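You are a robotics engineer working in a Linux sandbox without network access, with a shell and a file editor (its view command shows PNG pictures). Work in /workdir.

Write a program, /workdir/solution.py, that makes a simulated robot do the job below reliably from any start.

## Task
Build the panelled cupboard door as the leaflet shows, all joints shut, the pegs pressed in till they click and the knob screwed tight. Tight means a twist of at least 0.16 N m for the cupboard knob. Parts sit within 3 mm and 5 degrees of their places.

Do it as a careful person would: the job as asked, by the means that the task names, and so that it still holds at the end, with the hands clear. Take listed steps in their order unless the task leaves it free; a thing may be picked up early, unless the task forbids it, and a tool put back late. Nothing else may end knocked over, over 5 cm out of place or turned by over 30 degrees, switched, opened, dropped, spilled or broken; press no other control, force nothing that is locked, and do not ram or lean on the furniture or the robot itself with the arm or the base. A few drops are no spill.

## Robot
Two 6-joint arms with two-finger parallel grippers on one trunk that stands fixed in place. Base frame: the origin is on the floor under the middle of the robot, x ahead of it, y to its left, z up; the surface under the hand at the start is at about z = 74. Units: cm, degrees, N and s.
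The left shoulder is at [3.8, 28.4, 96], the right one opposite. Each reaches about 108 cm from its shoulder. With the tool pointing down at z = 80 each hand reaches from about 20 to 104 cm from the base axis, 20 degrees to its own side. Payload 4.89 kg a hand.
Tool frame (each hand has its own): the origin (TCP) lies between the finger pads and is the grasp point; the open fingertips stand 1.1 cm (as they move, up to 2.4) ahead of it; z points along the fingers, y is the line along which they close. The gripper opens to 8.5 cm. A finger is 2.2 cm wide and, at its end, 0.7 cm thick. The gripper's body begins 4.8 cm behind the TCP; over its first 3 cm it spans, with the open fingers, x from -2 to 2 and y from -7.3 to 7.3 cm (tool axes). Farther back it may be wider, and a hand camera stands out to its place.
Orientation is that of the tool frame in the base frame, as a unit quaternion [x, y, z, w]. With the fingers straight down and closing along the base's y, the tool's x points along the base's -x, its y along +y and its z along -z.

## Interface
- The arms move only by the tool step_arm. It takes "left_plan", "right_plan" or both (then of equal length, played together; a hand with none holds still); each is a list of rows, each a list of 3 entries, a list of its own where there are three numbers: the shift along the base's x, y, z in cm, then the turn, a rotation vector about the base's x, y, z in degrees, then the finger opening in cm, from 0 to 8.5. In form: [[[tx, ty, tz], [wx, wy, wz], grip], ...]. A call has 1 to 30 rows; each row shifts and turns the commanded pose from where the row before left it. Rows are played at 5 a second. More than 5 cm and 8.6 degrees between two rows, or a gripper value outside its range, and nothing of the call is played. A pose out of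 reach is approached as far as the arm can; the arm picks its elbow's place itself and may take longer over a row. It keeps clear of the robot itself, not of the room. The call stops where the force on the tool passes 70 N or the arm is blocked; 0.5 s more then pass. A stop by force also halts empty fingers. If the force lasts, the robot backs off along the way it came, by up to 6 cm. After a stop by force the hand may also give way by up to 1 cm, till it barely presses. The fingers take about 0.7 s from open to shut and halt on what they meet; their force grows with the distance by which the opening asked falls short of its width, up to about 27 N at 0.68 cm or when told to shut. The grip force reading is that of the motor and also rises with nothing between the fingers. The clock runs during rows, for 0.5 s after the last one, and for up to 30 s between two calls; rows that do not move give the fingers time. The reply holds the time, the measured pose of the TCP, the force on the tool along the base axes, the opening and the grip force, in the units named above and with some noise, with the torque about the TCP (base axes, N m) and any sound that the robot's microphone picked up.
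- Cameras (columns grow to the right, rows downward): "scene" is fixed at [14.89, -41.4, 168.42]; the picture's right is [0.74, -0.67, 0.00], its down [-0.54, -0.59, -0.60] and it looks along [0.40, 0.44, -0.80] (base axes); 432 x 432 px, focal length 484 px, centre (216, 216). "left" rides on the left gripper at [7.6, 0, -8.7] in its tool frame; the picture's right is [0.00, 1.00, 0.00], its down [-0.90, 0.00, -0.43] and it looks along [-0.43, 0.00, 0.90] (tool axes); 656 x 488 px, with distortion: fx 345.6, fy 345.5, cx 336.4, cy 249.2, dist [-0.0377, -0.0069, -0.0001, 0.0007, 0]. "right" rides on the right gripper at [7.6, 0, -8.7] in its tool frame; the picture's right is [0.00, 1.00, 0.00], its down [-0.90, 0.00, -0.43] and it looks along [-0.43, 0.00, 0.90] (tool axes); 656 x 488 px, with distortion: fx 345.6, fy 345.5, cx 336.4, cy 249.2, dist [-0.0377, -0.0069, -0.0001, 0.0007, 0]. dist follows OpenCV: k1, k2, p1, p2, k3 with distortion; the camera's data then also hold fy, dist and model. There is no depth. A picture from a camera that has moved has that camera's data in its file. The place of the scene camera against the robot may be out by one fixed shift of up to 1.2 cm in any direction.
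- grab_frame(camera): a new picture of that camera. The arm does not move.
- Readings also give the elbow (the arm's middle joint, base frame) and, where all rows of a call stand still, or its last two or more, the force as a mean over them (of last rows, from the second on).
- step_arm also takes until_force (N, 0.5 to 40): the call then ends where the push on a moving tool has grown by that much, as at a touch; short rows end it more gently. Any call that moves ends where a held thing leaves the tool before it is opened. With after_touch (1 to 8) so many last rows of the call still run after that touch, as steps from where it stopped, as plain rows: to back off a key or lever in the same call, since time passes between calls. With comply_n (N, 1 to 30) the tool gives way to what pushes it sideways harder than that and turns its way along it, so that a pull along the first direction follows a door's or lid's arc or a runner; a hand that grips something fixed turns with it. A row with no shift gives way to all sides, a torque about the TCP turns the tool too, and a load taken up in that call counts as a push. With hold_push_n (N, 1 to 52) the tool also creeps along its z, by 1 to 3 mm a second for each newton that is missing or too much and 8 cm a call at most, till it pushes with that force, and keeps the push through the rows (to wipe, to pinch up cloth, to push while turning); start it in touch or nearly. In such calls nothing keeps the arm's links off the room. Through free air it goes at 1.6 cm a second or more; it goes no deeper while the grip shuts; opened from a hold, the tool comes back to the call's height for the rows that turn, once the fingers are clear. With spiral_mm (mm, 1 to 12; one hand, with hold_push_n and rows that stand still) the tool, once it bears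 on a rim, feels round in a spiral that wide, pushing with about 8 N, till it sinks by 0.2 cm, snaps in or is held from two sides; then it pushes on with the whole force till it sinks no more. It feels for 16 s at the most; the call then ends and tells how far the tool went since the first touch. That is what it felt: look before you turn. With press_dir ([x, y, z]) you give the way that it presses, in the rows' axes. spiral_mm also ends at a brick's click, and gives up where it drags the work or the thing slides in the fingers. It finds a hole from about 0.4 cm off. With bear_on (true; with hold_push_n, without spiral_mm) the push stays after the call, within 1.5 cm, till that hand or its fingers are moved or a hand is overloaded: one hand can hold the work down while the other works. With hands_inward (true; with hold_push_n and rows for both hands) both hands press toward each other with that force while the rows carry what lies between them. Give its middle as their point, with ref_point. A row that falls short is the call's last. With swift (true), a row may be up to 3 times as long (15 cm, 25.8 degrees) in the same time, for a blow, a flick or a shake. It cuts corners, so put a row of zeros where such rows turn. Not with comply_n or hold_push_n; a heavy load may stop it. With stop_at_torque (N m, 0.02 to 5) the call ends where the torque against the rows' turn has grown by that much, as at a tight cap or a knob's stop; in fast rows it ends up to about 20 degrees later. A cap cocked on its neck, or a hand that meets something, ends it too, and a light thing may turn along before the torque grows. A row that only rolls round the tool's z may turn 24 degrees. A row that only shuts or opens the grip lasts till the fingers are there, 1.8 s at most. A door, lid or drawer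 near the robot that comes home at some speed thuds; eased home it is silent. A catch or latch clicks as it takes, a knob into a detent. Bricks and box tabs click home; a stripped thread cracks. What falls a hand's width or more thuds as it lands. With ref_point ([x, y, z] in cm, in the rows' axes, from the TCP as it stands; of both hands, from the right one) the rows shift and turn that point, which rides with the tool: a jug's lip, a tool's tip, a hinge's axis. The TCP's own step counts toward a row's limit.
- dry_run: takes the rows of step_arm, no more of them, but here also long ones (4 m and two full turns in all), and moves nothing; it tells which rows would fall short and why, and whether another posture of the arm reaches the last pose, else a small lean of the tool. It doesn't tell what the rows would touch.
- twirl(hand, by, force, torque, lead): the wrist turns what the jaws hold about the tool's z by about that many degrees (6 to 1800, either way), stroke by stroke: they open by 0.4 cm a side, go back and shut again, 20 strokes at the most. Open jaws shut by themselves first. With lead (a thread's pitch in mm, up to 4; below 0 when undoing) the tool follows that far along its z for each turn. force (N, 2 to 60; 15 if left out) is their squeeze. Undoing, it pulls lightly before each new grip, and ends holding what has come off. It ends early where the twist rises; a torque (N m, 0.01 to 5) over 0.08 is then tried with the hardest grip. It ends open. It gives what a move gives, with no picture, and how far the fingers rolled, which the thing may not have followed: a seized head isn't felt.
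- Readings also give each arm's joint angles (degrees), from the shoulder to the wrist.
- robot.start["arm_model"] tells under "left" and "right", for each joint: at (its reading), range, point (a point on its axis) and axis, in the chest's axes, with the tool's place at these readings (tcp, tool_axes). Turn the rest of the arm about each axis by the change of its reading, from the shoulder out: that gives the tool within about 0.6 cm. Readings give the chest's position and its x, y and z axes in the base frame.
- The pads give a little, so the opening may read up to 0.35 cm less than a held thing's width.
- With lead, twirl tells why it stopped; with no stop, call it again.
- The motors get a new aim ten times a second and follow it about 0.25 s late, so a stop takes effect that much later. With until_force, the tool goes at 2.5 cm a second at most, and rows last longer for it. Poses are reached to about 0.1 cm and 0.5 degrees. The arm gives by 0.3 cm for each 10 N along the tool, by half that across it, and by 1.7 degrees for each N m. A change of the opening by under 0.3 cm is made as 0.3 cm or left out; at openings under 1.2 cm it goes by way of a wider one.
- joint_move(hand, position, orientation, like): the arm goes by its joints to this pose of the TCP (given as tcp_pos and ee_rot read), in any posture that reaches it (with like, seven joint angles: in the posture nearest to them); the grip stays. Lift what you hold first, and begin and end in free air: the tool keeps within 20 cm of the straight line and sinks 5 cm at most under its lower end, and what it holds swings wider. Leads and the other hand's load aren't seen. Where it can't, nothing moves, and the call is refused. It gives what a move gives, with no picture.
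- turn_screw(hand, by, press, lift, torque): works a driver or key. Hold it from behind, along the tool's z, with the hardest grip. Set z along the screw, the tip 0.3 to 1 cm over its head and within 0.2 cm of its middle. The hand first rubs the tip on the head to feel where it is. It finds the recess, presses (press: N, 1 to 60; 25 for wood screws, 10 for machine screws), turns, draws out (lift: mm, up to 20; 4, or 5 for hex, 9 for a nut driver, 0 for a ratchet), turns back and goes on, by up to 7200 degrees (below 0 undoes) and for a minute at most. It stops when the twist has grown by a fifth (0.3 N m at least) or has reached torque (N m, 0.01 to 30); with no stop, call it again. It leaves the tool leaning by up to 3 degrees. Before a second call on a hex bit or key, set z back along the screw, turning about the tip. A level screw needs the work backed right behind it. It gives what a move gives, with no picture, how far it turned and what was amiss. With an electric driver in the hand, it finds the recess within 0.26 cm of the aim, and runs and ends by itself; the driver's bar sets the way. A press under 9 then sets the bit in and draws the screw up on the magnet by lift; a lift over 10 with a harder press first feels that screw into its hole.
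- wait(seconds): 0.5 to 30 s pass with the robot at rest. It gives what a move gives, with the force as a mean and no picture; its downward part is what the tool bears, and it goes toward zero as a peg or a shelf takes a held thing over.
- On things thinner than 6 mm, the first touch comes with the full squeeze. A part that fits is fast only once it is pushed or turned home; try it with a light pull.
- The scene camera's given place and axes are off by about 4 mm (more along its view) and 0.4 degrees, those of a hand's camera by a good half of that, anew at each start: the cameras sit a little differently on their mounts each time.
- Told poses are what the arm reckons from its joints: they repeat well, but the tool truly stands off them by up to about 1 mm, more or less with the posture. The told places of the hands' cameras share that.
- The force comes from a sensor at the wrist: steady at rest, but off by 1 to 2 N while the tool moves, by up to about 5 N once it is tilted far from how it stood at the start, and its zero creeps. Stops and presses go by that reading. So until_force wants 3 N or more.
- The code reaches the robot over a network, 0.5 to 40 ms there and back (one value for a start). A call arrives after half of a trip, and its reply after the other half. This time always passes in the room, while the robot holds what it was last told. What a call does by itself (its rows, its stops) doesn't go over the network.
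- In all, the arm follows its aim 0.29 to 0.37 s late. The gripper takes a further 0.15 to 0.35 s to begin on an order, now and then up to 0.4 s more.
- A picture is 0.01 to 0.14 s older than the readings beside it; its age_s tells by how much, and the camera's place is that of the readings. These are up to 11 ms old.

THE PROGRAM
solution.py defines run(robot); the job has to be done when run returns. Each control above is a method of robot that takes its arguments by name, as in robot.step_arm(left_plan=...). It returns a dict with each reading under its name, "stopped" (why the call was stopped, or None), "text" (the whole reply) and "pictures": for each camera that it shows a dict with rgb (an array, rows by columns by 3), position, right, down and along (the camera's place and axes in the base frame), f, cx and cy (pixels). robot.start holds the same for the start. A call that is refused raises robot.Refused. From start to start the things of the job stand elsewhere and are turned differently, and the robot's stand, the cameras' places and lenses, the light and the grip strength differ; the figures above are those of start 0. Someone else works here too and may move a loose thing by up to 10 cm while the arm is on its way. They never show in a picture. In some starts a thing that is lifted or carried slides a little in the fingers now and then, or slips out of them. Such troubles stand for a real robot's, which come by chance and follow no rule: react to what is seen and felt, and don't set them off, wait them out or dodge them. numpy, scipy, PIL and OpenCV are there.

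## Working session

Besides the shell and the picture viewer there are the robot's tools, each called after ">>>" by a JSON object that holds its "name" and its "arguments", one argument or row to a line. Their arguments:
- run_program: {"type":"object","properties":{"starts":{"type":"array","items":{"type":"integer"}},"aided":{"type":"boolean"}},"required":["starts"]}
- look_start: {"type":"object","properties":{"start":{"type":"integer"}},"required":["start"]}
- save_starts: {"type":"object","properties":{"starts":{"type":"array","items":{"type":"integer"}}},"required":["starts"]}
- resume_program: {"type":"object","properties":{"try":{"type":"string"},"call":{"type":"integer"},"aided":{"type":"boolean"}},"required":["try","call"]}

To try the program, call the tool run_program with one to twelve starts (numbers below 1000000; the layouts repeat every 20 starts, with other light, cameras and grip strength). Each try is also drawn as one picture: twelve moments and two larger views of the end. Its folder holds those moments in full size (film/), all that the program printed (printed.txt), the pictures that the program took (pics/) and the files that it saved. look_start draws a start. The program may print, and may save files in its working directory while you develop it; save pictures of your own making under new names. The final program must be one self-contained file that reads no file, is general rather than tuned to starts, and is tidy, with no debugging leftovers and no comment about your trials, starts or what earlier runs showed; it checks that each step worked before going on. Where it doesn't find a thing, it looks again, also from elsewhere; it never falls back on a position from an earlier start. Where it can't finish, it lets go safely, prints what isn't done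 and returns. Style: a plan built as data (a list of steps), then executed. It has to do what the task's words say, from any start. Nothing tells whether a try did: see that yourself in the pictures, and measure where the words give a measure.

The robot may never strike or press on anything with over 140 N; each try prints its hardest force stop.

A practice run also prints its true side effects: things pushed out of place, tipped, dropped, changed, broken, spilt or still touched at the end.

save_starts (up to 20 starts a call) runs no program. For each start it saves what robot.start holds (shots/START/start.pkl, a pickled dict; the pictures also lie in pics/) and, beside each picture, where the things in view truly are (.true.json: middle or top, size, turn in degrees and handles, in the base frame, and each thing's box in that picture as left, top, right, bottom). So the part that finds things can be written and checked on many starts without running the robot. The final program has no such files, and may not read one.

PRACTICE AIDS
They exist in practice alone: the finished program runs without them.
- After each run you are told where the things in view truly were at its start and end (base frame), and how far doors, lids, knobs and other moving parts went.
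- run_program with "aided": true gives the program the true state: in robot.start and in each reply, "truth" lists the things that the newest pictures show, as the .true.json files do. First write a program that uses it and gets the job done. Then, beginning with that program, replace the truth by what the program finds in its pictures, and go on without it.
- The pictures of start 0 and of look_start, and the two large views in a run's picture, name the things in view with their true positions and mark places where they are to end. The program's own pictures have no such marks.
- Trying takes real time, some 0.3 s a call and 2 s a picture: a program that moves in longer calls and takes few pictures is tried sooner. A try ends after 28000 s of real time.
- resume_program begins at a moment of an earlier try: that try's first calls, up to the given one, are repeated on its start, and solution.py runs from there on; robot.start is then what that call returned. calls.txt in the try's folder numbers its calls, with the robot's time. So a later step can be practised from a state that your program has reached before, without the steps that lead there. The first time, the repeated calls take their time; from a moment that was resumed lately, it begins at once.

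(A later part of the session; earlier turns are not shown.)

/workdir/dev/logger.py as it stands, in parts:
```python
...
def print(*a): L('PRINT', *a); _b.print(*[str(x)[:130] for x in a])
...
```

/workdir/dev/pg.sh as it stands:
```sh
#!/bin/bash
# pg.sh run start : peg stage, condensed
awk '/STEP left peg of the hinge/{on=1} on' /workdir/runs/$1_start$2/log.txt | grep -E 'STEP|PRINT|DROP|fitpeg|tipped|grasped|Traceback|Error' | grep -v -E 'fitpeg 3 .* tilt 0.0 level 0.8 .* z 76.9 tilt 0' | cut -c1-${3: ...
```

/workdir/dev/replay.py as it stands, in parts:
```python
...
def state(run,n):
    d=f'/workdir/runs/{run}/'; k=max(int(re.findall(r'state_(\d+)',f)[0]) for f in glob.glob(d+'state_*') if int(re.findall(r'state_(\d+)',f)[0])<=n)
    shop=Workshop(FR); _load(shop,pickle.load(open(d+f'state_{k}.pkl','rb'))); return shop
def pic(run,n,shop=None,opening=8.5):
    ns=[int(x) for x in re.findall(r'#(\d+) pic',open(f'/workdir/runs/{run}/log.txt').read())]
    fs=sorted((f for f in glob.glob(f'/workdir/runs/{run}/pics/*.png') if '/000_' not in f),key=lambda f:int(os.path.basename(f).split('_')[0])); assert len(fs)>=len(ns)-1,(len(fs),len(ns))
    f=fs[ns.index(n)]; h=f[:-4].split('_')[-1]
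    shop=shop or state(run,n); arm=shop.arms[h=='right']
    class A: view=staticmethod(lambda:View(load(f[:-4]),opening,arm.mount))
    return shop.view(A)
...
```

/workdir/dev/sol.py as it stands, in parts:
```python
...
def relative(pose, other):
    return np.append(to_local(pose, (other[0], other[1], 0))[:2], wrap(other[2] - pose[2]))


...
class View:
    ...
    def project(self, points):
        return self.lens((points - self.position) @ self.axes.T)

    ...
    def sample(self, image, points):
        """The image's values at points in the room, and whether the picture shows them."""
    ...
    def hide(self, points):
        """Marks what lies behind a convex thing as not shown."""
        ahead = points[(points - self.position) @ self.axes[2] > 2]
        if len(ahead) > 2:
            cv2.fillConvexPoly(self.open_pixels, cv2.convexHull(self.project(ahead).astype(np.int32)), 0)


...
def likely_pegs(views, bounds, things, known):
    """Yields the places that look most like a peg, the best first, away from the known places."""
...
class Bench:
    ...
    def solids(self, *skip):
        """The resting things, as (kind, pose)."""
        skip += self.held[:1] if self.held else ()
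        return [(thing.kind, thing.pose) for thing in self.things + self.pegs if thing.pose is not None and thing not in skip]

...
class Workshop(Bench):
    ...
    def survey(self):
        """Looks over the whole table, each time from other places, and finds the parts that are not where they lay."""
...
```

>>> {"name": "run_program", "arguments": {
  "starts": [60,61,64,65,67,68,73,74,75,76,77,78],
  "aided": true
}}

```text
start 60: the program ran to its end; ended at 2110 s after 1116 calls; force stops 0; side effects: none; picture: runs/032_start60/film.png
truly, at the start (base frame, cm): hinge stile middle [66.2, 3.6, 75.3], turned -44.0 degrees; knob stile middle [77.8, -35.7, 75.9], turned 172.0 degrees; end rail middle [53.2, 44.4, 75.3], turned -160.0 degrees; dark middle rail middle [68.7, 46.3, 75.3], turned 14.0 degrees; end rail middle [60.1, 26.5, 75.3], turned 104.0 degrees; raised panel middle [82.0, 42.6, 75.3], turned -178.0 degrees; raised panel middle [57.3, -20.9, 75.3], turned -111.0 degrees; joint peg middle [71.5, -14.1, 76.9], turned -99.0 degrees; joint peg middle [70.9, -17.7, 76.9], turned -99.0 degrees; joint peg middle [70.3, -21.2, 76.9], turned -99.0 degrees; joint peg middle [75.0, -14.7, 76.9], turned -99.0 degrees; joint peg middle [74.5, -18.3, 76.9], turned -99.0 degrees; joint peg middle [73.9, -21.8, 76.9], turned -99.0 degrees; cupboard knob middle [91.9, -24.3, 75.6], turned -133.0 degrees; joint peg block middle [72.7, -18.0, 75.0], turned -99.0 degrees
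truly, at the end (base frame, cm): hinge stile middle [79.5, 7.2, 75.3], turned -90.0 degrees; knob stile middle [63.1, 7.0, 75.9], turned 90.0 degrees; end rail middle [71.3, -5.4, 75.3], turned -90.0 degrees; dark middle rail middle [71.3, 7.1, 75.3], turned -90.0 degrees; end rail middle [71.3, 19.6, 75.3], turned 90.0 degrees; raised panel middle [71.4, 0.9, 75.3], turned 90.0 degrees; raised panel middle [71.4, 13.3, 75.3], turned -90.0 degrees; joint peg middle [82.7, 1.4, 76.6], turned 158.0 degrees; joint peg middle [78.8, -5.3, 76.5], turned 26.0 degrees; joint peg middle [63.7, 19.5, 76.5], turned -59.0 degrees; joint peg middle [78.8, 19.7, 76.5], turned -78.0 degrees; joint peg middle [78.8, 7.2, 76.5], turned -57.0 degrees; joint peg middle [63.8, 7.0, 76.5], turned -75.0 degrees; cupboard knob middle [91.9, -24.3, 75.6], turned -133.0 degrees
hinge stile: stopped in row 8 (left hand): the held thing left the tool; the commanded pose is now the measured one
left peg of the hinge stile: the peg has left the fingers
middle peg of the hinge stile: the peg has left the fingers
right peg of the hinge stile: the peg has left the fingers
right peg of the knob stile: no peg can be brought to the hole
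right peg of the knob stile: no peg can be brought to the hole
right peg of the knob stile: no peg can be brought to the hole
right peg of the knob stile: no peg can be brought to the hole
right peg of the knob stile: no peg can be brought to the hole
right peg of the knob stile: no peg can be brought to the hole
Not done: right peg of the knob stile, knob set, knob tight, door square

start 61: the program ran to its end; ended at 2248 s after 1196 calls; force stops 0; side effects: none; picture: runs/032_start61/film.png
truly, at the start (base frame, cm): hinge stile middle [82.0, 13.3, 75.3], turned -97.0 degrees; knob stile middle [84.2, -28.6, 75.9], turned 9.0 degrees; end rail middle [63.7, 32.1, 75.3], turned -135.0 degrees; dark middle rail middle [60.4, 52.5, 75.3], turned 171.0 degrees; end rail middle [77.8, 56.7, 75.3], turned -128.0 degrees; raised panel middle [80.8, 40.8, 75.3], turned 175.0 degrees; raised panel middle [66.5, 13.9, 75.3], turned 52.0 degrees; joint peg middle [64.3, -3.8, 76.9], turned -68.0 degrees; joint peg middle [65.7, -7.1, 76.9], turned -68.0 degrees; joint peg middle [67.1, -10.4, 76.9], turned -68.0 degrees; joint peg middle [67.7, -2.4, 76.9], turned -68.0 degrees; joint peg middle [69.0, -5.7, 76.9], turned -68.0 degrees; joint peg middle [70.4, -9.1, 76.9], turned -68.0 degrees; cupboard knob middle [62.1, -22.6, 75.6], turned 146.0 degrees; joint peg block middle [67.4, -6.4, 75.0], turned -68.0 degrees
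truly, at the end (base frame, cm): hinge stile middle [84.5, 16.7, 75.3], turned -90.0 degrees; knob stile middle [68.1, 16.6, 75.9], turned 90.0 degrees; end rail middle [76.3, 29.1, 75.3], turned 90.0 degrees; dark middle rail middle [76.3, 16.6, 75.3], turned 90.0 degrees; end rail middle [76.3, 4.1, 75.3], turned -90.0 degrees; raised panel middle [76.4, 22.8, 75.3], turned 90.0 degrees; raised panel middle [76.4, 10.2, 75.3], turned 90.0 degrees; joint peg middle [83.8, 4.2, 76.5], turned -45.0 degrees; joint peg middle [68.8, 29.1, 76.5], turned -57.0 degrees; joint peg middle [83.8, 29.2, 76.5], turned 126.0 degrees; joint peg middle [83.8, 16.7, 76.5], turned 81.0 degrees; joint peg middle [88.5, 1.5, 76.2], turned -135.0 degrees; cupboard knob middle [62.1, -22.6, 75.6], turned 146.0 degrees
right rail: stopped in row 4 (left hand): the held thing left the tool; the commanded pose is now the measured one
left peg of the hinge stile: the peg has left the fingers
middle peg of the hinge stile: the peg has left the fingers
right peg of the hinge stile: the peg has left the fingers
left peg of the knob stile: the peg has left the fingers
right peg of the knob stile: no peg can be brought to the hole
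right peg of the knob stile: no peg can be brought to the hole
right peg of the knob stile: no peg can be brought to the hole
right peg of the knob stile: no peg can be brought to the hole
right peg of the knob stile: no peg can be brought to the hole
right peg of the knob stile: no peg can be brought to the hole
Not done: right peg of the knob stile, knob set, knob tight, door square

start 64: the program ran to its end; ended at 1572 s after 775 calls; force stops 0; side effects: none; picture: runs/032_start64/film.png
truly, at the start (base frame, cm): hinge stile middle [77.8, 9.7, 75.3], turned -91.0 degrees; knob stile middle [71.5, -27.9, 75.9], turned 10.0 degrees; end rail middle [62.5, 15.1, 75.3], turned 71.0 degrees; dark middle rail middle [70.4, 30.6, 75.3], turned 4.0 degrees; end rail middle [59.8, 53.5, 75.3], turned -122.0 degrees; raised panel middle [82.0, 47.5, 75.3], turned -97.0 degrees; raised panel middle [64.4, -1.9, 75.3], turned 78.0 degrees; joint peg middle [68.6, -12.4, 76.9], turned -86.0 degrees; joint peg middle [68.9, -16.0, 76.9], turned -86.0 degrees; joint peg middle [69.2, -19.5, 76.9], turned -86.0 degrees; joint peg middle [72.2, -12.1, 76.9], turned -86.0 degrees; joint peg middle [72.5, -15.7, 76.9], turned -86.0 degrees; joint peg middle [72.7, -19.3, 76.9], turned -86.0 degrees; cupboard knob middle [53.6, -17.3, 75.6], turned 33.0 degrees; joint peg block middle [70.7, -15.8, 75.0], turned -86.0 degrees
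truly, at the end (base frame, cm): hinge stile middle [79.5, 9.9, 75.3], turned -90.0 degrees; knob stile middle [63.1, 9.9, 75.9], turned 90.0 degrees; end rail middle [71.3, 22.4, 75.3], turned 90.0 degrees; dark middle rail middle [71.3, 9.9, 75.3], turned -90.0 degrees; end rail middle [71.3, -2.6, 75.3], turned -90.0 degrees; raised panel middle [71.4, 3.6, 75.3], turned -90.0 degrees; raised panel middle [71.4, 16.3, 75.3], turned 90.0 degrees; joint peg middle [78.8, 9.9, 76.5], turned -44.0 degrees; joint peg middle [63.8, 22.4, 76.5], turned -105.0 degrees; joint peg middle [63.8, 9.9, 76.5], turned -82.0 degrees; joint peg middle [78.8, 22.4, 76.5], turned 32.0 degrees; joint peg middle [78.8, -2.6, 76.5], turned 8.0 degrees; joint peg middle [63.8, -2.6, 76.5], turned 24.0 degrees; cupboard knob middle [62.9, 3.6, 78.3], turned 52.0 degrees
left camera: the views of the left camera do not agree
left peg of the hinge stile: the peg has left the fingers
right peg of the hinge stile: the peg has left the fingers
middle peg of the knob stile: the peg has left the fingers
right peg of the knob stile: the peg has left the fingers
The door is built.

start 65: the program ran to its end; ended at 1668 s after 822 calls; force stops 0; side effects: none; picture: runs/032_start65/film.png
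truly, at the start (base frame, cm): hinge stile middle [69.4, -3.0, 75.3], turned -90.0 degrees; knob stile middle [62.3, -44.6, 75.9], turned -174.0 degrees; end rail middle [50.8, 10.2, 75.3], turned 52.0 degrees; dark middle rail middle [55.9, 30.0, 75.3], turned -89.0 degrees; end rail middle [49.7, 38.8, 75.3], turned 74.0 degrees; raised panel middle [54.9, -8.6, 75.3], turned 57.0 degrees; raised panel middle [47.0, -27.6, 75.3], turned 166.0 degrees; joint peg middle [57.3, -29.4, 76.9], turned -55.0 degrees; joint peg middle [59.4, -32.3, 76.9], turned -55.0 degrees; joint peg middle [61.4, -35.3, 76.9], turned -55.0 degrees; joint peg middle [60.3, -27.3, 76.9], turned -55.0 degrees; joint peg middle [62.4, -30.3, 76.9], turned -55.0 degrees; joint peg middle [64.4, -33.2, 76.9], turned -55.0 degrees; cupboard knob middle [75.6, -28.5, 75.6], turned -130.0 degrees; joint peg block middle [60.9, -31.3, 75.0], turned -55.0 degrees; door leaflet middle [83.9, -3.0, 87.3], turned -90.0 degrees
truly, at the end (base frame, cm): hinge stile middle [69.5, -3.5, 75.3], turned -90.0 degrees; knob stile middle [53.1, -3.6, 75.9], turned 90.0 degrees; end rail middle [61.3, 8.9, 75.3], turned 90.0 degrees; dark middle rail middle [61.3, -3.6, 75.3], turned -90.0 degrees; end rail middle [61.3, -16.0, 75.3], turned -90.0 degrees; raised panel middle [61.3, -9.7, 75.3], turned 91.0 degrees; raised panel middle [61.4, 2.8, 75.3], turned 91.0 degrees; joint peg middle [68.8, -16.0, 76.5], turned -67.0 degrees; joint peg middle [53.8, 8.9, 76.5], turned 0.0 degrees; joint peg middle [53.8, -16.1, 76.5], turned -31.0 degrees; joint peg middle [68.8, 9.0, 76.5], turned -7.0 degrees; joint peg middle [68.8, -3.5, 76.5], turned 170.0 degrees; joint peg middle [53.8, -3.6, 76.5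], turned -10.0 degrees; cupboard knob middle [52.9, -9.8, 78.3], turned -163.0 degrees; joint peg block middle [60.9, -31.3, 75.0], turned -55.0 degrees
left peg of the hinge stile: the peg has left the fingers
middle peg of the hinge stile: the peg has left the fingers
right peg of the hinge stile: the peg has left the fingers
middle peg of the knob stile: the peg has left the fingers
The door is built.

start 67: the program ran to its end; ended at 1592 s after 751 calls; force stops 0; side effects: none; picture: runs/032_start67/film.png
truly, at the start (base frame, cm): hinge stile middle [82.1, 4.9, 75.3], turned -91.0 degrees; knob stile middle [71.3, -42.8, 75.9], turned -176.0 degrees; end rail middle [73.9, 36.5, 75.3], turned -83.0 degrees; dark middle rail middle [65.9, 26.6, 75.3], turned 68.0 degrees; end rail middle [67.3, 9.1, 75.3], turned 51.0 degrees; raised panel middle [93.9, 40.4, 75.3], turned 175.0 degrees; raised panel middle [66.0, -27.9, 75.3], turned -15.0 degrees; joint peg middle [79.3, -16.3, 76.9], turned -84.0 degrees; joint peg middle [79.7, -19.9, 76.9], turned -84.0 degrees; joint peg middle [80.1, -23.5, 76.9], turned -84.0 degrees; joint peg middle [82.9, -15.9, 76.9], turned -84.0 degrees; joint peg middle [83.3, -19.5, 76.9], turned -84.0 degrees; joint peg middle [83.6, -23.1, 76.9], turned -84.0 degrees; cupboard knob middle [71.2, -2.4, 75.6], turned 166.0 degrees; joint peg block middle [81.5, -19.7, 75.0], turned -84.0 degrees; door leaflet middle [99.6, 3.2, 87.3], turned -89.0 degrees
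truly, at the end (base frame, cm): hinge stile middle [84.5, 4.8, 75.3], turned -90.0 degrees; knob stile middle [68.1, 4.7, 75.9], turned 90.0 degrees; end rail middle [76.3, -7.8, 75.3], turned -90.0 degrees; dark middle rail middle [76.3, 4.8, 75.3], turned 90.0 degrees; end rail middle [76.3, 17.3, 75.3], turned 90.0 degrees; raised panel middle [76.4, -1.4, 75.3], turned 90.0 degrees; raised panel middle [76.3, 11.0, 75.3], turned -90.0 degrees; joint peg middle [83.8, 4.8, 76.5], turned -74.0 degrees; joint peg middle [68.8, 17.2, 76.5], turned -141.0 degrees; joint peg middle [68.8, 4.7, 76.5], turned -60.0 degrees; joint peg middle [83.8, 17.3, 76.5], turned -54.0 degrees; joint peg middle [83.8, -7.7, 76.5], turned -72.0 degrees; joint peg middle [68.8, -7.8, 76.5], turned -75.0 degrees; cupboard knob middle [67.9, -1.5, 78.3], turned -179.0 degrees
left peg of the hinge stile: the peg has left the fingers
middle peg of the hinge stile: the peg has left the fingers
right peg of the hinge stile: the peg has left the fingers
left peg of the knob stile: the peg has left the fingers
The door is built.

start 68: the program ran to its end; ended at 1316 s after 726 calls; force stops 0; side effects: none; picture: runs/032_start68/film.png
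truly, at the start (base frame, cm): hinge stile middle [58.6, 3.3, 75.3], turned -178.0 degrees; knob stile middle [59.6, -42.1, 75.9], turned 175.0 degrees; end rail middle [55.0, 17.5, 75.3], turned -143.0 degrees; dark middle rail middle [55.1, 30.6, 75.3], turned 85.0 degrees; end rail middle [58.9, 45.9, 75.3], turned 116.0 degrees; raised panel middle [82.2, 35.0, 75.3], turned -45.0 degrees; raised panel middle [54.0, -28.7, 75.3], turned 88.0 degrees; joint peg middle [71.9, -22.4, 76.9], turned -115.0 degrees; joint peg middle [70.4, -25.7, 76.9], turned -115.0 degrees; joint peg middle [68.9, -29.0, 76.9], turned -115.0 degrees; joint peg middle [75.1, -23.9, 76.9], turned -115.0 degrees; joint peg middle [73.6, -27.2, 76.9], turned -115.0 degrees; joint peg middle [72.2, -30.5, 76.9], turned -115.0 degrees; cupboard knob middle [49.8, -11.0, 75.6], turned -148.0 degrees; joint peg block middle [72.0, -26.5, 75.0], turned -115.0 degrees; door leaflet middle [88.9, 2.0, 87.3], turned -90.0 degrees
truly, at the end (base frame, cm): hinge stile middle [74.5, 2.0, 75.3], turned -90.0 degrees; knob stile middle [58.1, 2.0, 75.9], turned 90.0 degrees; end rail middle [66.3, 14.5, 75.3], turned 90.0 degrees; dark middle rail middle [66.3, 2.0, 75.3], turned 90.0 degrees; end rail middle [66.3, -10.5, 75.3], turned -90.0 degrees; raised panel middle [66.4, -4.2, 75.3], turned -90.0 degrees; raised panel middle [66.4, 8.3, 75.3], turned 90.0 degrees; joint peg middle [71.5, -5.7, 76.2], turned -3.0 degrees; joint peg middle [73.8, 2.0, 76.5], turned -60.0 degrees; joint peg middle [58.8, 14.5, 76.5], turned -103.0 degrees; joint peg middle [73.8, 14.5, 76.5], turned -120.0 degrees; joint peg middle [73.8, -10.5, 76.5], turned -133.0 degrees; joint peg middle [58.8,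 2.0, 76.5], turned 99.0 degrees; cupboard knob middle [49.3, -21.0, 75.6], turned -147.0 degrees; joint peg block middle [72.0, -26.5, 75.0], turned -115.0 degrees
left peg of the hinge stile: the peg has left the fingers
left peg of the knob stile: the peg has left the fingers
middle peg of the knob stile: the peg has left the fingers
right peg of the knob stile: no peg can be brought to the hole
right peg of the knob stile: no peg can be brought to the hole
right peg of the knob stile: no peg can be brought to the hole
right peg of the knob stile: no peg can be brought to the hole
right peg of the knob stile: no peg can be brought to the hole
right peg of the knob stile: no peg can be brought to the hole
Not done: right peg of the knob stile, knob set, knob tight, door square

start 73: the program ran to its end; ended at 1853 s after 1037 calls; force stops 0; side effects: none; picture: runs/032_start73/film.png
truly, at the start (base frame, cm): hinge stile middle [79.0, -5.4, 75.3], turned -88.0 degrees; knob stile middle [85.0, -43.7, 75.9], turned 169.0 degrees; end rail middle [67.3, 27.3, 75.3], turned -46.0 degrees; dark middle rail middle [69.1, 8.4, 75.3], turned -180.0 degrees; end rail middle [52.5, 29.0, 75.3], turned 11.0 degrees; raised panel middle [84.7, 31.9, 75.3], turned 140.0 degrees; raised panel middle [56.7, -26.0, 75.3], turned -85.0 degrees; joint peg middle [75.9, -27.4, 76.9], turned -94.0 degrees; joint peg middle [75.6, -31.0, 76.9], turned -94.0 degrees; joint peg middle [75.4, -34.6, 76.9], turned -94.0 degrees; joint peg middle [79.5, -27.7, 76.9], turned -94.0 degrees; joint peg middle [79.2, -31.3, 76.9], turned -94.0 degrees; joint peg middle [79.0, -34.8, 76.9], turned -94.0 degrees; cupboard knob middle [59.2, -12.8, 75.6],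 turned 164.0 degrees; door leaflet middle [93.9, -3.0, 87.3], turned -90.0 degrees; joint peg block middle [77.4, -31.1, 75.0], turned -94.0 degrees
truly, at the end (base frame, cm): hinge stile middle [79.5, -5.1, 75.3], turned -90.0 degrees; knob stile middle [63.1, -5.0, 75.9], turned 90.0 degrees; end rail middle [71.3, 7.5, 75.3], turned 90.0 degrees; dark middle rail middle [71.3, -5.0, 75.3], turned -90.0 degrees; end rail middle [71.3, -17.5, 75.3], turned -90.0 degrees; raised panel middle [71.4, -11.2, 75.3], turned 90.0 degrees; raised panel middle [71.4, 1.3, 75.3], turned -90.0 degrees; joint peg middle [74.2, -7.8, 76.2], turned 87.0 degrees; joint peg middle [78.8, -5.1, 76.5], turned 28.0 degrees; joint peg middle [68.4, -20.5, 74.5], turned -102.0 degrees; joint peg middle [78.8, 7.4, 76.5], turned -120.0 degrees; joint peg middle [78.8, -17.6, 76.5], turned -135.0 degrees; joint peg middle [63.8, 7.5, 76.5], turned -60.0 degrees; cupboard knob middle [69.2, -28.6, 75.6], turned 148.0 degrees
left peg of the hinge stile: the peg has left the fingers
middle peg of the hinge stile: the peg has left the fingers
middle peg of the hinge stile: the fingers shut to 0.0 cm, which is not the peg
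middle peg of the hinge stile: the peg does not go into the hole
left peg of the knob stile: the peg has left the fingers
middle peg of the knob stile: no peg can be brought to the hole
middle peg of the knob stile: stopped in row 7 (right hand): the held thing left the tool; the commanded pose is now the measured 
middle peg of the knob stile: no peg can be brought to the hole
middle peg of the knob stile: no peg can be brought to the hole
middle peg of the knob stile: no peg can be brought to the hole
middle peg of the knob stile: no peg can be brought to the hole
Not done: middle peg of the knob stile, right peg of the knob stile, knob set, knob tight, door square

start 74: the program ran to its end; ended at 1794 s after 978 calls; force stops 0; side effects: none; picture: runs/032_start74/film.png
truly, at the start (base frame, cm): hinge stile middle [65.1, 4.3, 75.3], turned -1.0 degrees; knob stile middle [82.6, -43.4, 75.9], turned -11.0 degrees; end rail middle [69.6, 12.2, 75.3], turned 88.0 degrees; dark middle rail middle [61.1, 24.2, 75.3], turned -90.0 degrees; end rail middle [72.0, 37.7, 75.3], turned -93.0 degrees; raised panel middle [78.3, 27.0, 75.3], turned 87.0 degrees; raised panel middle [61.3, -21.9, 75.3], turned 169.0 degrees; joint peg middle [76.3, -22.6, 76.9], turned -110.0 degrees; joint peg middle [75.0, -26.0, 76.9], turned -110.0 degrees; joint peg middle [73.8, -29.4, 76.9], turned -110.0 degrees; joint peg middle [79.6, -23.8, 76.9], turned -110.0 degrees; joint peg middle [78.4, -27.2, 76.9], turned -110.0 degrees; joint peg middle [77.2, -30.6, 76.9], turned -110.0 degrees; cupboard knob middle [75.3, -5.6, 75.6], turned -52.0 degrees; joint peg block middle [76.7, -26.6, 75.0], turned -110.0 degrees; door leaflet middle [93.9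, -3.0, 87.3], turned -90.0 degrees
truly, at the end (base frame, cm): hinge stile middle [79.5, -2.0, 75.3], turned -90.0 degrees; knob stile middle [63.1, -1.9, 75.9], turned 90.0 degrees; end rail middle [71.3, 10.6, 75.3], turned 90.0 degrees; dark middle rail middle [71.3, -1.9, 75.3], turned -90.0 degrees; end rail middle [71.3, -14.4, 75.3], turned -90.0 degrees; raised panel middle [71.4, 4.5, 75.3], turned 90.0 degrees; raised panel middle [71.4, -8.1, 75.3], turned 90.0 degrees; joint peg middle [78.9, -18.2, 74.5], turned -85.0 degrees; joint peg middle [78.8, -2.0, 76.5], turned 146.0 degrees; joint peg middle [63.8, 10.6, 76.5], turned 161.0 degrees; joint peg middle [78.8, 10.5, 76.5], turned -120.0 degrees; joint peg middle [78.8, -14.5, 76.5], turned -94.0 degrees; joint peg middle [63.8, -1.9, 76.5], turned -55.0 degrees; cupboard knob middle [60.5, -33.0, 75.6], turned -67.0 degrees
left rail: the end rail is not seen where it lay
right rail: stopped in row 4 (right hand): the held thing left the tool; the commanded pose is now the measured one
left peg of the hinge stile: the peg has left the fingers
middle peg of the hinge stile: the peg has left the fingers
right peg of the hinge stile: the peg has left the fingers
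middle peg of the knob stile: the peg has left the fingers
right peg of the knob stile: no peg can be brought to the hole
right peg of the knob stile: no peg can be brought to the hole
right peg of the knob stile: no peg can be brought to the hole
right peg of the knob stile: no peg can be brought to the hole
right peg of the knob stile: no peg can be brought to the hole
right peg of the knob stile: no peg can be brought to the hole
Not done: right peg of the knob stile, knob set, knob tight, door square

start 75: the program ran to its end; ended at 1118 s after 624 calls; force stops 0; side effects: none; picture: runs/032_start75/film.png
truly, at the start (base frame, cm): hinge stile middle [80.8, 5.5, 75.3], turned 86.0 degrees; knob stile middle [74.3, -35.0, 75.9], turned 9.0 degrees; end rail middle [64.5, -3.4, 75.3], turned -135.0 degrees; dark middle rail middle [70.0, 35.8, 75.3], turned -93.0 degrees; end rail middle [64.9, 16.1, 75.3], turned 166.0 degrees; raised panel middle [74.1, 47.6, 75.3], turned 66.0 degrees; raised panel middle [63.1, -18.1, 75.3], turned 86.0 degrees; joint peg middle [82.4, -17.4, 76.9], turned -91.0 degrees; joint peg middle [82.3, -21.0, 76.9], turned -91.0 degrees; joint peg middle [82.3, -24.6, 76.9], turned -91.0 degrees; joint peg middle [86.0, -17.5, 76.9], turned -91.0 degrees; joint peg middle [85.9, -21.1, 76.9], turned -91.0 degrees; joint peg middle [85.9, -24.7, 76.9], turned -91.0 degrees; cupboard knob middle [102.9, -20.2, 75.6], turned 165.0 degrees; joint peg block middle [84.1, -21.0, 75.0], turned -91.0 degrees; door leaflet middle [98.9, 7.0, 87.3], turned -90.0 degrees
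truly, at the end (base frame, cm): hinge stile middle [84.5, 5.9, 75.3], turned -90.0 degrees; knob stile middle [68.1, 5.8, 75.9], turned 90.0 degrees; end rail middle [76.3, -6.6, 75.3], turned -90.0 degrees; dark middle rail middle [76.3, 5.8, 75.3], turned -90.0 degrees; end rail middle [76.3, 18.4, 75.3], turned 90.0 degrees; raised panel middle [76.4, -0.2, 75.3], turned 90.0 degrees; raised panel middle [76.4, 12.3, 75.3], turned 90.0 degrees; joint peg middle [81.8, 9.8, 76.6], turned 46.0 degrees; joint peg middle [82.4, -20.9, 77.0], turned -93.0 degrees; joint peg middle [82.3, -24.3, 76.9], turned -93.0 degrees; joint peg middle [86.1, -17.4, 77.0], turned -93.0 degrees; joint peg middle [86.1, -20.9, 76.9], turned -93.0 degrees; joint peg middle [85.9, -24.5, 76.9], turned -93.0 degrees; cupboard knob middle [102.9, -20.2, 75.6], turned 165.0 degrees
left peg of the hinge stile: the peg has left the fingers
left peg of the hinge stile: the fingers shut to 0.0 cm, which is not the peg
left peg of the hinge stile: the fingers shut to 0.0 cm, which is not the peg
left peg of the hinge stile: the fingers shut to 0.0 cm, which is not the peg
left peg of the hinge stile: the fingers shut to 0.0 cm, which is not the peg
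left peg of the hinge stile: the fingers shut to 0.0 cm, which is not the peg
Not done: left peg of the hinge stile, middle peg of the hinge stile, right peg of the hinge stile, left peg of the knob stile, mi

start 76: the program ran to its end; ended at 1650 s after 826 calls; force stops 0; side effects: none; picture: runs/032_start76/film.png
truly, at the start (base frame, cm): hinge stile middle [83.1, -0.2, 75.3], turned -93.0 degrees; knob stile middle [69.6, -24.6, 75.9], turned 86.0 degrees; end rail middle [64.2, 16.2, 75.3], turned 45.0 degrees; dark middle rail middle [64.6, 31.5, 75.3], turned -107.0 degrees; end rail middle [62.3, 43.3, 75.3], turned -103.0 degrees; raised panel middle [83.1, 34.1, 75.3], turned 7.0 degrees; raised panel middle [70.3, -0.1, 75.3], turned -72.0 degrees; joint peg middle [80.8, -26.7, 76.9], turned -69.0 degrees; joint peg middle [82.1, -30.0, 76.9], turned -69.0 degrees; joint peg middle [83.4, -33.4, 76.9], turned -69.0 degrees; joint peg middle [84.2, -25.4, 76.9], turned -69.0 degrees; joint peg middle [85.4, -28.7, 76.9], turned -69.0 degrees; joint peg middle [86.7, -32.1, 76.9], turned -69.0 degrees; cupboard knob middle [62.2, -20.4, 75.6], turned 131.0 degrees; joint peg block middle [83.8, -29.4, 75.0], turned -69.0 degrees
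truly, at the end (base frame, cm): hinge stile middle [84.5, -0.5, 75.3], turned -90.0 degrees; knob stile middle [68.1, -0.4, 75.9], turned 90.0 degrees; end rail middle [76.3, 12.1, 75.3], turned 90.0 degrees; dark middle rail middle [76.3, -0.4, 75.3], turned -90.0 degrees; end rail middle [76.3, -12.9, 75.3], turned -90.0 degrees; raised panel middle [76.3, 5.8, 75.3], turned 90.0 degrees; raised panel middle [76.4, -6.5, 75.3], turned -90.0 degrees; joint peg middle [83.8, -0.5, 76.5], turned -45.0 degrees; joint peg middle [68.8, 12.1, 76.5], turned 156.0 degrees; joint peg middle [68.8, -0.4, 76.5], turned -30.0 degrees; joint peg middle [83.8, 12.0, 76.5], turned 15.0 degrees; joint peg middle [83.8, -13.0, 76.5], turned 160.0 degrees; joint peg middle [68.8, -12.9, 76.5], turned -45.0 degrees; cupboard knob middle [67.9, -6.6, 78.3], turned 138.0 degrees
left peg of the hinge stile: the peg has left the fingers
middle peg of the hinge stile: the peg has left the fingers
right peg of the hinge stile: the peg has left the fingers
left peg of the knob stile: the peg has left the fingers
The door is built.

start 77: the program ran to its end; ended at 1959 s after 1053 calls; force stops 0; side effects: none; picture: runs/032_start77/film.png
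truly, at the start (base frame, cm): hinge stile middle [74.7, 0.4, 75.3], turned -87.0 degrees; knob stile middle [70.5, -39.1, 75.9], turned 13.0 degrees; end rail middle [58.8, 18.1, 75.3], turned -58.0 degrees; dark middle rail middle [63.1, 34.0, 75.3], turned -58.0 degrees; end rail middle [62.5, 47.8, 75.3], turned -110.0 degrees; raised panel middle [88.6, 37.7, 75.3], turned 12.0 degrees; raised panel middle [57.5, -12.1, 75.3], turned 61.0 degrees; joint peg middle [72.6, -21.3, 76.9], turned -108.0 degrees; joint peg middle [71.5, -24.7, 76.9], turned -108.0 degrees; joint peg middle [70.3, -28.2, 76.9], turned -108.0 degrees; joint peg middle [76.0, -22.5, 76.9], turned -108.0 degrees; joint peg middle [74.9, -25.9, 76.9], turned -108.0 degrees; joint peg middle [73.7, -29.3, 76.9], turned -108.0 degrees; cupboard knob middle [63.0, -26.0, 75.6], turned -44.0 degrees; joint peg block middle [73.2, -25.3, 75.0], turned -108.0 degrees; door leaflet middle [93.9, 2.0, 87.3], turned -90.0 degrees
truly, at the end (base frame, cm): hinge stile middle [79.5, 0.6, 75.3], turned -90.0 degrees; knob stile middle [63.1, 0.5, 75.9], turned 90.0 degrees; end rail middle [71.3, 13.0, 75.3], turned 90.0 degrees; dark middle rail middle [71.3, 0.5, 75.3], turned -90.0 degrees; end rail middle [71.3, -12.0, 75.3], turned -90.0 degrees; raised panel middle [71.4, -5.7, 75.3], turned 90.0 degrees; raised panel middle [71.4, 6.8, 75.3], turned -90.0 degrees; joint peg middle [78.8, 13.1, 76.5], turned 27.0 degrees; joint peg middle [78.8, 0.6, 76.5], turned -75.0 degrees; joint peg middle [63.8, 13.0, 76.5], turned -111.0 degrees; joint peg middle [82.8, -17.1, 74.4], turned -165.0 degrees; joint peg middle [78.8, -11.9, 76.5], turned -23.0 degrees; cupboard knob middle [63.0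, -26.0, 75.6], turned -44.0 degrees
first look: a end rail is not found
left peg of the hinge stile: the peg has left the fingers
middle peg of the hinge stile: the peg has left the fingers
right peg of the hinge stile: the peg has left the fingers
left peg of the knob stile: the peg has left the fingers
right peg of the knob stile: no peg can be brought to the hole
right peg of the knob stile: no peg can be brought to the hole
right peg of the knob stile: no peg can be brought to the hole
right peg of the knob stile: no peg can be brought to the hole
right peg of the knob stile: no peg can be brought to the hole
right peg of the knob stile: no peg can be brought to the hole
Not done: right peg of the knob stile, knob set, knob tight, door square

start 78: the program ran to its end; ended at 2047 s after 1097 calls; force stops 0; side effects: none; picture: runs/032_start78/film.png
truly, at the start (base frame, cm): hinge stile middle [56.5, -0.2, 75.3], turned -125.0 degrees; knob stile middle [67.8, -42.3, 75.9], turned 176.0 degrees; end rail middle [61.6, 21.1, 75.3], turned 106.0 degrees; dark middle rail middle [46.9, 29.9, 75.3], turned 169.0 degrees; end rail middle [55.7, 46.3, 75.3], turned -80.0 degrees; raised panel middle [77.8, 36.1, 75.3], turned 128.0 degrees; raised panel middle [53.1, -28.4, 75.3], turned 31.0 degrees; joint peg middle [73.1, -25.0, 76.9], turned -125.0 degrees; joint peg middle [71.0, -28.0, 76.9], turned -125.0 degrees; joint peg middle [68.9, -30.9, 76.9], turned -125.0 degrees; joint peg middle [76.0, -27.1, 76.9], turned -125.0 degrees; joint peg middle [73.9, -30.1, 76.9], turned -125.0 degrees; joint peg middle [71.8, -33.0, 76.9], turned -125.0 degrees; cupboard knob middle [83.3, -29.4, 75.6], turned -149.0 degrees; joint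 peg block middle [72.4, -29.0, 75.0], turned -125.0 degrees; door leaflet middle [88.9, 2.0, 87.3], turned -90.0 degrees
truly, at the end (base frame, cm): hinge stile middle [74.5, 1.7, 75.3], turned -90.0 degrees; knob stile middle [58.0, 1.8, 75.9], turned 90.0 degrees; end rail middle [66.3, 14.3, 75.3], turned 90.0 degrees; dark middle rail middle [66.3, 1.8, 75.3], turned 90.0 degrees; end rail middle [66.3, -10.7, 75.3], turned -90.0 degrees; raised panel middle [66.4, -4.4, 75.3], turned 90.0 degrees; raised panel middle [66.4, 8.1, 75.3], turned 90.0 degrees; joint peg middle [73.8, 14.2, 76.5], turned -160.0 degrees; joint peg middle [77.9, -11.6, 76.5], turned -123.0 degrees; joint peg middle [58.8, 14.3, 76.5], turned -91.0 degrees; joint peg middle [73.8, 1.7, 76.5], turned -136.0 degrees; joint peg middle [73.8, -10.8, 76.5], turned -134.0 degrees; joint peg middle [58.7, 1.8, 76.5], turned -90.0 degrees; cupboard knob middle [83.3, -29.4, 75.6], turned -149.0 degrees; joint peg block middle [72.4, -29.0, 75.0], turned -125.0 degrees
knob stile: the fingers shut to 0.0 cm, which is not the knob stile
left peg of the hinge stile: the peg has left the fingers
middle peg of the hinge stile: the peg has left the fingers
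right peg of the hinge stile: the peg has left the fingers
right peg of the knob stile: no peg can be brought to the hole
right peg of the knob stile: no peg can be brought to the hole
right peg of the knob stile: no peg can be brought to the hole
right peg of the knob stile: no peg can be brought to the hole
right peg of the knob stile: no peg can be brought to the hole
right peg of the knob stile: no peg can be brought to the hole
Not done: right peg of the knob stile, knob set, knob tight, door square
```

```bash
cd /workdir; for s in 60 61 64 65 67 68 73 74 75 76 77 78; do echo -n "$s drops $(grep -c DROP runs/032_start$s/log.txt) left $(grep -c 'PRINT.*peg.*left the' runs/032_start$s/log.txt); "; done; echo; for s in 60 61 74 77 78 75; do echo == $s; dev/pg.sh 032 $s 130| grep -v -E 'belief (0.[0-5]|-)|STEP|grasped' | tail -7; done; echo == 73;  dev/pg.sh 032 73 130| grep -v -E 'belief (0.[0-5]|-)|STEP|False' | head -36
```

```text
60 drops 3 left 3; 61 drops 4 left 4; 64 drops 4 left 4; 65 drops 4 left 4; 67 drops 4 left 4; 68 drops 3 left 3; 73 drops 3 left 4; 74 drops 4 left 4; 75 drops 1 left 1; 76 drops 4 left 4; 77 drops 4 left 4; 78 drops 3 left 3; 
== 60
1369.8 PRINT right peg of the knob stile: no peg can be brought to the hole
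1518.0 PRINT right peg of the knob stile: no peg can be brought to the hole
1665.3 PRINT right peg of the knob stile: no peg can be brought to the hole
1809.2 PRINT right peg of the knob stile: no peg can be brought to the hole
1952.9 PRINT right peg of the knob stile: no peg can be brought to the hole
2104.2 PRINT right peg of the knob stile: no peg can be brought to the hole
2109.8 PRINT Not done: right peg of the knob stile, knob set, knob tight, door square
== 61
1542.5 PRINT right peg of the knob stile: no peg can be brought to the hole
1682.2 PRINT right peg of the knob stile: no peg can be brought to the hole
1822.1 PRINT right peg of the knob stile: no peg can be brought to the hole
1962.9 PRINT right peg of the knob stile: no peg can be brought to the hole
2102.6 PRINT right peg of the knob stile: no peg can be brought to the hole
2242.4 PRINT right peg of the knob stile: no peg can be brought to the hole
2248.2 PRINT Not done: right peg of the knob stile, knob set, knob tight, door square
== 74
1787.1 tipped peg False 0 [78.98, -18.21, -94.0]
1787.1 tipped peg False 0 [78.98, -18.21, -70.0]
1787.1 tipped peg False 0 [78.98, -18.21, -102.0]
1787.1 tipped peg False 0 [78.98, -18.21, -62.0]
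1787.1 tipped peg False 0 [78.98, -18.21, -110.0]
1787.1 PRINT right peg of the knob stile: no peg can be brought to the hole
1794.0 PRINT Not done: right peg of the knob stile, knob set, knob tight, door square
== 77
1835.3 PRINT right peg of the knob stile: no peg can be brought to the hole
1877.1 fitpeg 3 [71.2, 10.4] belief 0.64 tilt 90.0 level 1.75 [71.1, 10.4, 179.9] err [7.27, -2.62] z 76.5 tilt 0
1941.1 fitpeg 3 [73.3, 8.5] belief 0.6 tilt 90.0 level 1.75 [72.9, 10.5, 0.9] err [-5.9, -2.62] z 76.5 tilt 0
1953.1 fitpeg 3 [74.8, 10.5] belief 0.67 tilt 90.0 level 1.75 [74.0, 10.4, 0.2] err [-4.8, -2.73] z 76.5 tilt 0
1953.1 tipped peg False 90 [74.0, 10.37, 0.23]
1953.1 PRINT right peg of the knob stile: no peg can be brought to the hole
1959.3 PRINT Not done: right peg of the knob stile, knob set, knob tight, door square
== 78
1274.8 PRINT right peg of the knob stile: no peg can be brought to the hole
1429.3 PRINT right peg of the knob stile: no peg can be brought to the hole
1585.7 PRINT right peg of the knob stile: no peg can be brought to the hole
1740.2 PRINT right peg of the knob stile: no peg can be brought to the hole
1894.4 PRINT right peg of the knob stile: no peg can be brought to the hole
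2041.9 PRINT right peg of the knob stile: no peg can be brought to the hole
2047.0 PRINT Not done: right peg of the knob stile, knob set, knob tight, door square
== 75
 952.5 fitpeg 3 [86.2, -17.3] belief 0.85 tilt 7.0 level 0.8 [86.2, -17.4, 2.7] err [0.12, 0.01] z 77.0 tilt 6
 991.5 PRINT left peg of the hinge stile: the fingers shut to 0.0 cm, which is not the peg
1034.8 fitpeg 3 [81.8, 10.0] belief 1.16 tilt 90.0 level 2.7 [81.8, 10.0, -88.6] err [0.04, 0.2] z 76.6 tilt 102
1048.6 fitpeg 3 [82.5, -20.8] belief 0.91 tilt 7.0 level 0.8 [82.5, -20.8, 47.3] err [0.08, 0.12] z 77.0 tilt 5
1072.1 fitpeg 3 [86.2, -17.4] belief 0.78 tilt 7.0 level 0.8 [86.2, -17.3, 18.1] err [0.05, 0.08] z 77.0 tilt 6
1110.6 PRINT left peg of the hinge stile: the fingers shut to 0.0 cm, which is not the peg
1117.6 PRINT Not done: left peg of the hinge stile, middle peg of the hinge stile, right peg of the hinge stile, left peg of the k
== 73
 533.0 grasped peg right -0.0 0 5 3.5 1.6
 534.5 DROP 9 15
 539.4 PRINT left peg of the hinge stile: the peg has left the fingers
 658.6 fitpeg 3 [74.2, -7.9] belief 1.2 tilt 90.0 level 1.75 [74.2, -7.8, -1.4] err [0.04, 0.04] z 76.2 tilt 90
 667.3 grasped peg right -0.0 0 5 3.5 1.6
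 712.0 grasped peg right -0.0 0 0 3.5 1.6
 713.5 DROP 3 12
 717.8 PRINT middle peg of the hinge stile: the peg has left the fingers
 760.0 fitpeg 3 [74.2, -7.8] belief 1.19 tilt 90.0 level 1.75 [74.2, -7.8, -2.7] err [-0.01, -0.02] z 76.2 tilt 90
 771.9 fitpeg 3 [75.7, -30.9] belief 0.68 tilt 23.0 level 0.8 [75.5, -30.5, -75.7] err [-0.05, -2.28] z 76.5 tilt 90
 819.2 PRINT middle peg of the hinge stile: the fingers shut to 0.0 cm, which is not the peg
 862.5 fitpeg 3 [74.2, -7.8] belief 1.19 tilt 90.0 level 1.75 [74.3, -7.8, -3.2] err [0.05, -0.02] z 76.2 tilt 90
 874.3 fitpeg 3 [75.5, -30.5] belief 0.86 tilt 90.0 level 2.0 [75.4, -28.5, -106.8] err [-0.16, -0.27] z 76.5 tilt 90
 925.8 grasped peg right 0 0 20 2.1 1.6
 938.5 tipped peg True 0 [63.17, -27.17, 270.0]
 947.6 fitpeg 3 [63.2, -27.2] belief 1.09 tilt 0.0 level 0.0 [63.0, -27.3, 31.1] err [-0.08, 0.03] z 76.1 tilt 180
 956.7 grasped peg right -0.0 0 0 2.7 1.6
1050.6 PRINT middle peg of the hinge stile: the peg does not go into the hole
1102.1 fitpeg 3 [74.3, -7.8] belief 1.21 tilt 90.0 level 1.75 [74.2, -7.8, -2.8] err [-0.03, 0.01] z 76.2 tilt 90
1113.9 fitpeg 3 [63.0, -27.3] belief 1.03 tilt 90.0 level 0.0 [65.0, -27.2, 2.3] err [0.08, -0.01] z 74.5 tilt 90
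1161.4 grasped peg right 0 0 20 0.1000000000000002 1.6
1175.2 tipped peg True 0 [63.17, -27.17, 270.0]
1184.3 fitpeg 3 [63.2, -27.2] belief 1.07 tilt 0.0 level 0.0 [63.1, -27.2, 42.9] err [0.03, -0.01] z 76.2 tilt 0
1193.8 grasped peg right -0.0 0 0 2.7 1.6
1224.0 grasped peg right -0.0 0 0 3.5 1.6
1252.1 grasped peg right -0.0 0 0 3.5 1.6
1253.5 DROP 0 18
1259.0 PRINT left peg of the knob stile: the peg has left the fingers
1303.1 fitpeg 3 [74.2, -7.8] belief 1.21 tilt 90.0 level 1.75 [74.2, -7.8, -2.4] err [-0.01, -0.0] z 76.2 tilt 90
1424.1 fitpeg 3 [73.2, -7.7] belief 1.18 tilt 90.0 level 1.75 [74.2, -7.8, -2.5] err [0.02, -0.01] z 76.2 tilt 90
1436.1 fitpeg 3 [75.2, -7.9] belief 1.2 tilt 90.0 level 1.75 [74.1, -7.8, -3.1] err [-0.05, 0.04] z 76.2 tilt 90
1454.1 grasped peg right -0.0 0 0 3.5 1.6
1483.0 PRINT middle peg of the knob stile: no peg can be brought to the hole
1524.0 fitpeg 3 [74.2, -7.8] belief 1.19 tilt 90.0 level 1.75 [74.1, -7.7, -3.2] err [-0.05, 0.05] z 76.2 tilt 90
1541.7 fitpeg 3 [74.4, -30.9] belief 0.92 tilt 0.0 level 2.0 [74.4, -31.2, 56.8] err [-0.02, 0.04] z 78.1 tilt 0
1552.8 grasped peg right -0.0 0 0 4.7 1.6
```

```bash
cd /workdir; export OMP_NUM_THREADS=1; cat > dev/a_tmp.py <<'E'
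from replay import *
ims=[]
for s,c in ((60,(82.7,1.4,76.6)),(61,(88.5,1.5,76.2)),(77,(82.8,-17.1,74.4)),(78,(77.9,-11.6,76.5)),(74,(78.9,-18.2,74.5)),(73,(68.4,-20.5,74.5))):
    run=f'032_start{s}'; log=open(f'runs/{run}/log.txt').read(); ns=[int(x) for x in re.findall(r'#(\d+) survey[^\n]*\n[^\n]*#\d+ pic',log)][-8:]
    shop=state(run,ns[0]); V=[pic(run,n+1,shop) for n in ns]; c=np.array(c)
    for v in V: v.hide(shop.leaflet.points)
    vis=[v for v in V if v.sample(v.red,c[None])[1][0]]
    L=list(itertools.islice(likely_pegs(V,shop.table,shop.solids(*shop.pegs),[p.pose for p in shop.pegs if p.place is not None]),40))
    print(s,len(vis),relative(shop.door,c),[i for i,p in enumerate(L) if np.hypot(*(p-c)[:2])<2],shop.table.ravel(),shop.leaflet.min_bound)
    v=min(vis or V,key=lambda v:np.linalg.norm(v.position-c)); u=v.project(c[None])[0]
    im=cv2.resize(cv2.getRectSubPix(v.rgb[:,:,::-1].astype(np.uint8),(130,130),tuple(map(float,u))),(390,390),interpolation=cv2.INTER_CUBIC); ims.append(im)
cv2.imwrite('view/a.png',np.vstack([np.hstack(ims[:3]),np.hstack(ims[3:])]))
E
python3 dev/a_tmp.py
```

```text
Traceback (most recent call last):
  File "/workdir/dev/a_tmp.py", line 5, in <module>
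    shop=state(run,ns[0]); V=[pic(run,n+1,shop) for n in ns]; c=np.array(c)
                   ~~^^^
IndexError: list index out of range
```

View /workdir/view/a.png

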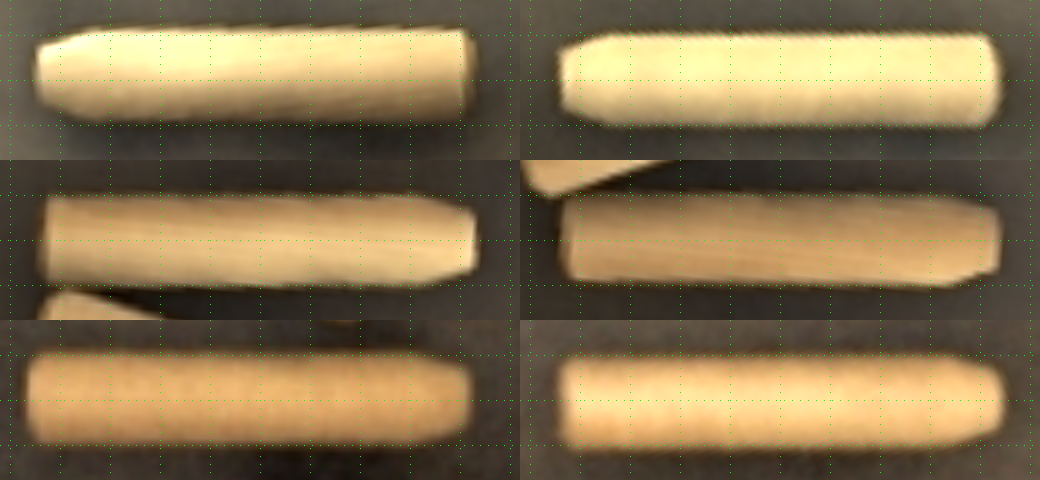

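```bash
cd /workdir; export OMP_NUM_THREADS=1; python3 - <<'E'
s=open('dev/a_tmp.py').read()
s=s.replace("""ns=[int(x) for x in re.findall(r'#(\\d+) survey[^\\n]*\\n[^\\n]*#\\d+ pic',log)][-8:]""","""ns=[int(x)-1 for x in re.findall(r'#(\\d+) pic',log.split('PRINT')[-3])][:8]""")
open('dev/a_tmp.py','w').write(s)
E
python3 dev/a_tmp.py
```

```text
60 0 [ 0.92 -6.01 76.42] [] [ 46.83 104.33 -42.67  56.83] [ 83.33 -19.17  74.  ]
61 0 [  1.59 -15.29  76.31] [] [ 51.67 109.67 -37.5   61.5 ] [ 88.67 -10.5   74.  ]
77 4 [  1.25 -17.56  74.63] [25] [ 46.83 104.33 -48.    52.  ] [ 83.33 -20.    74.  ]
78 0 [  1.24 -13.47  76.3 ] [16] [ 41.83  99.33 -48.    52.  ] [ 78.33 -20.5   74.  ]
74 4 [ -2.91 -16.28  74.55] [18] [ 46.67 104.17 -52.5   47.  ] [ 83.67 -25.    74.  ]
73 6 [-13.06 -15.41  74.9 ] [14, 18] [ 46.67 104.67 -52.67  46.83] [ 83.67 -24.67  74.  ]
```

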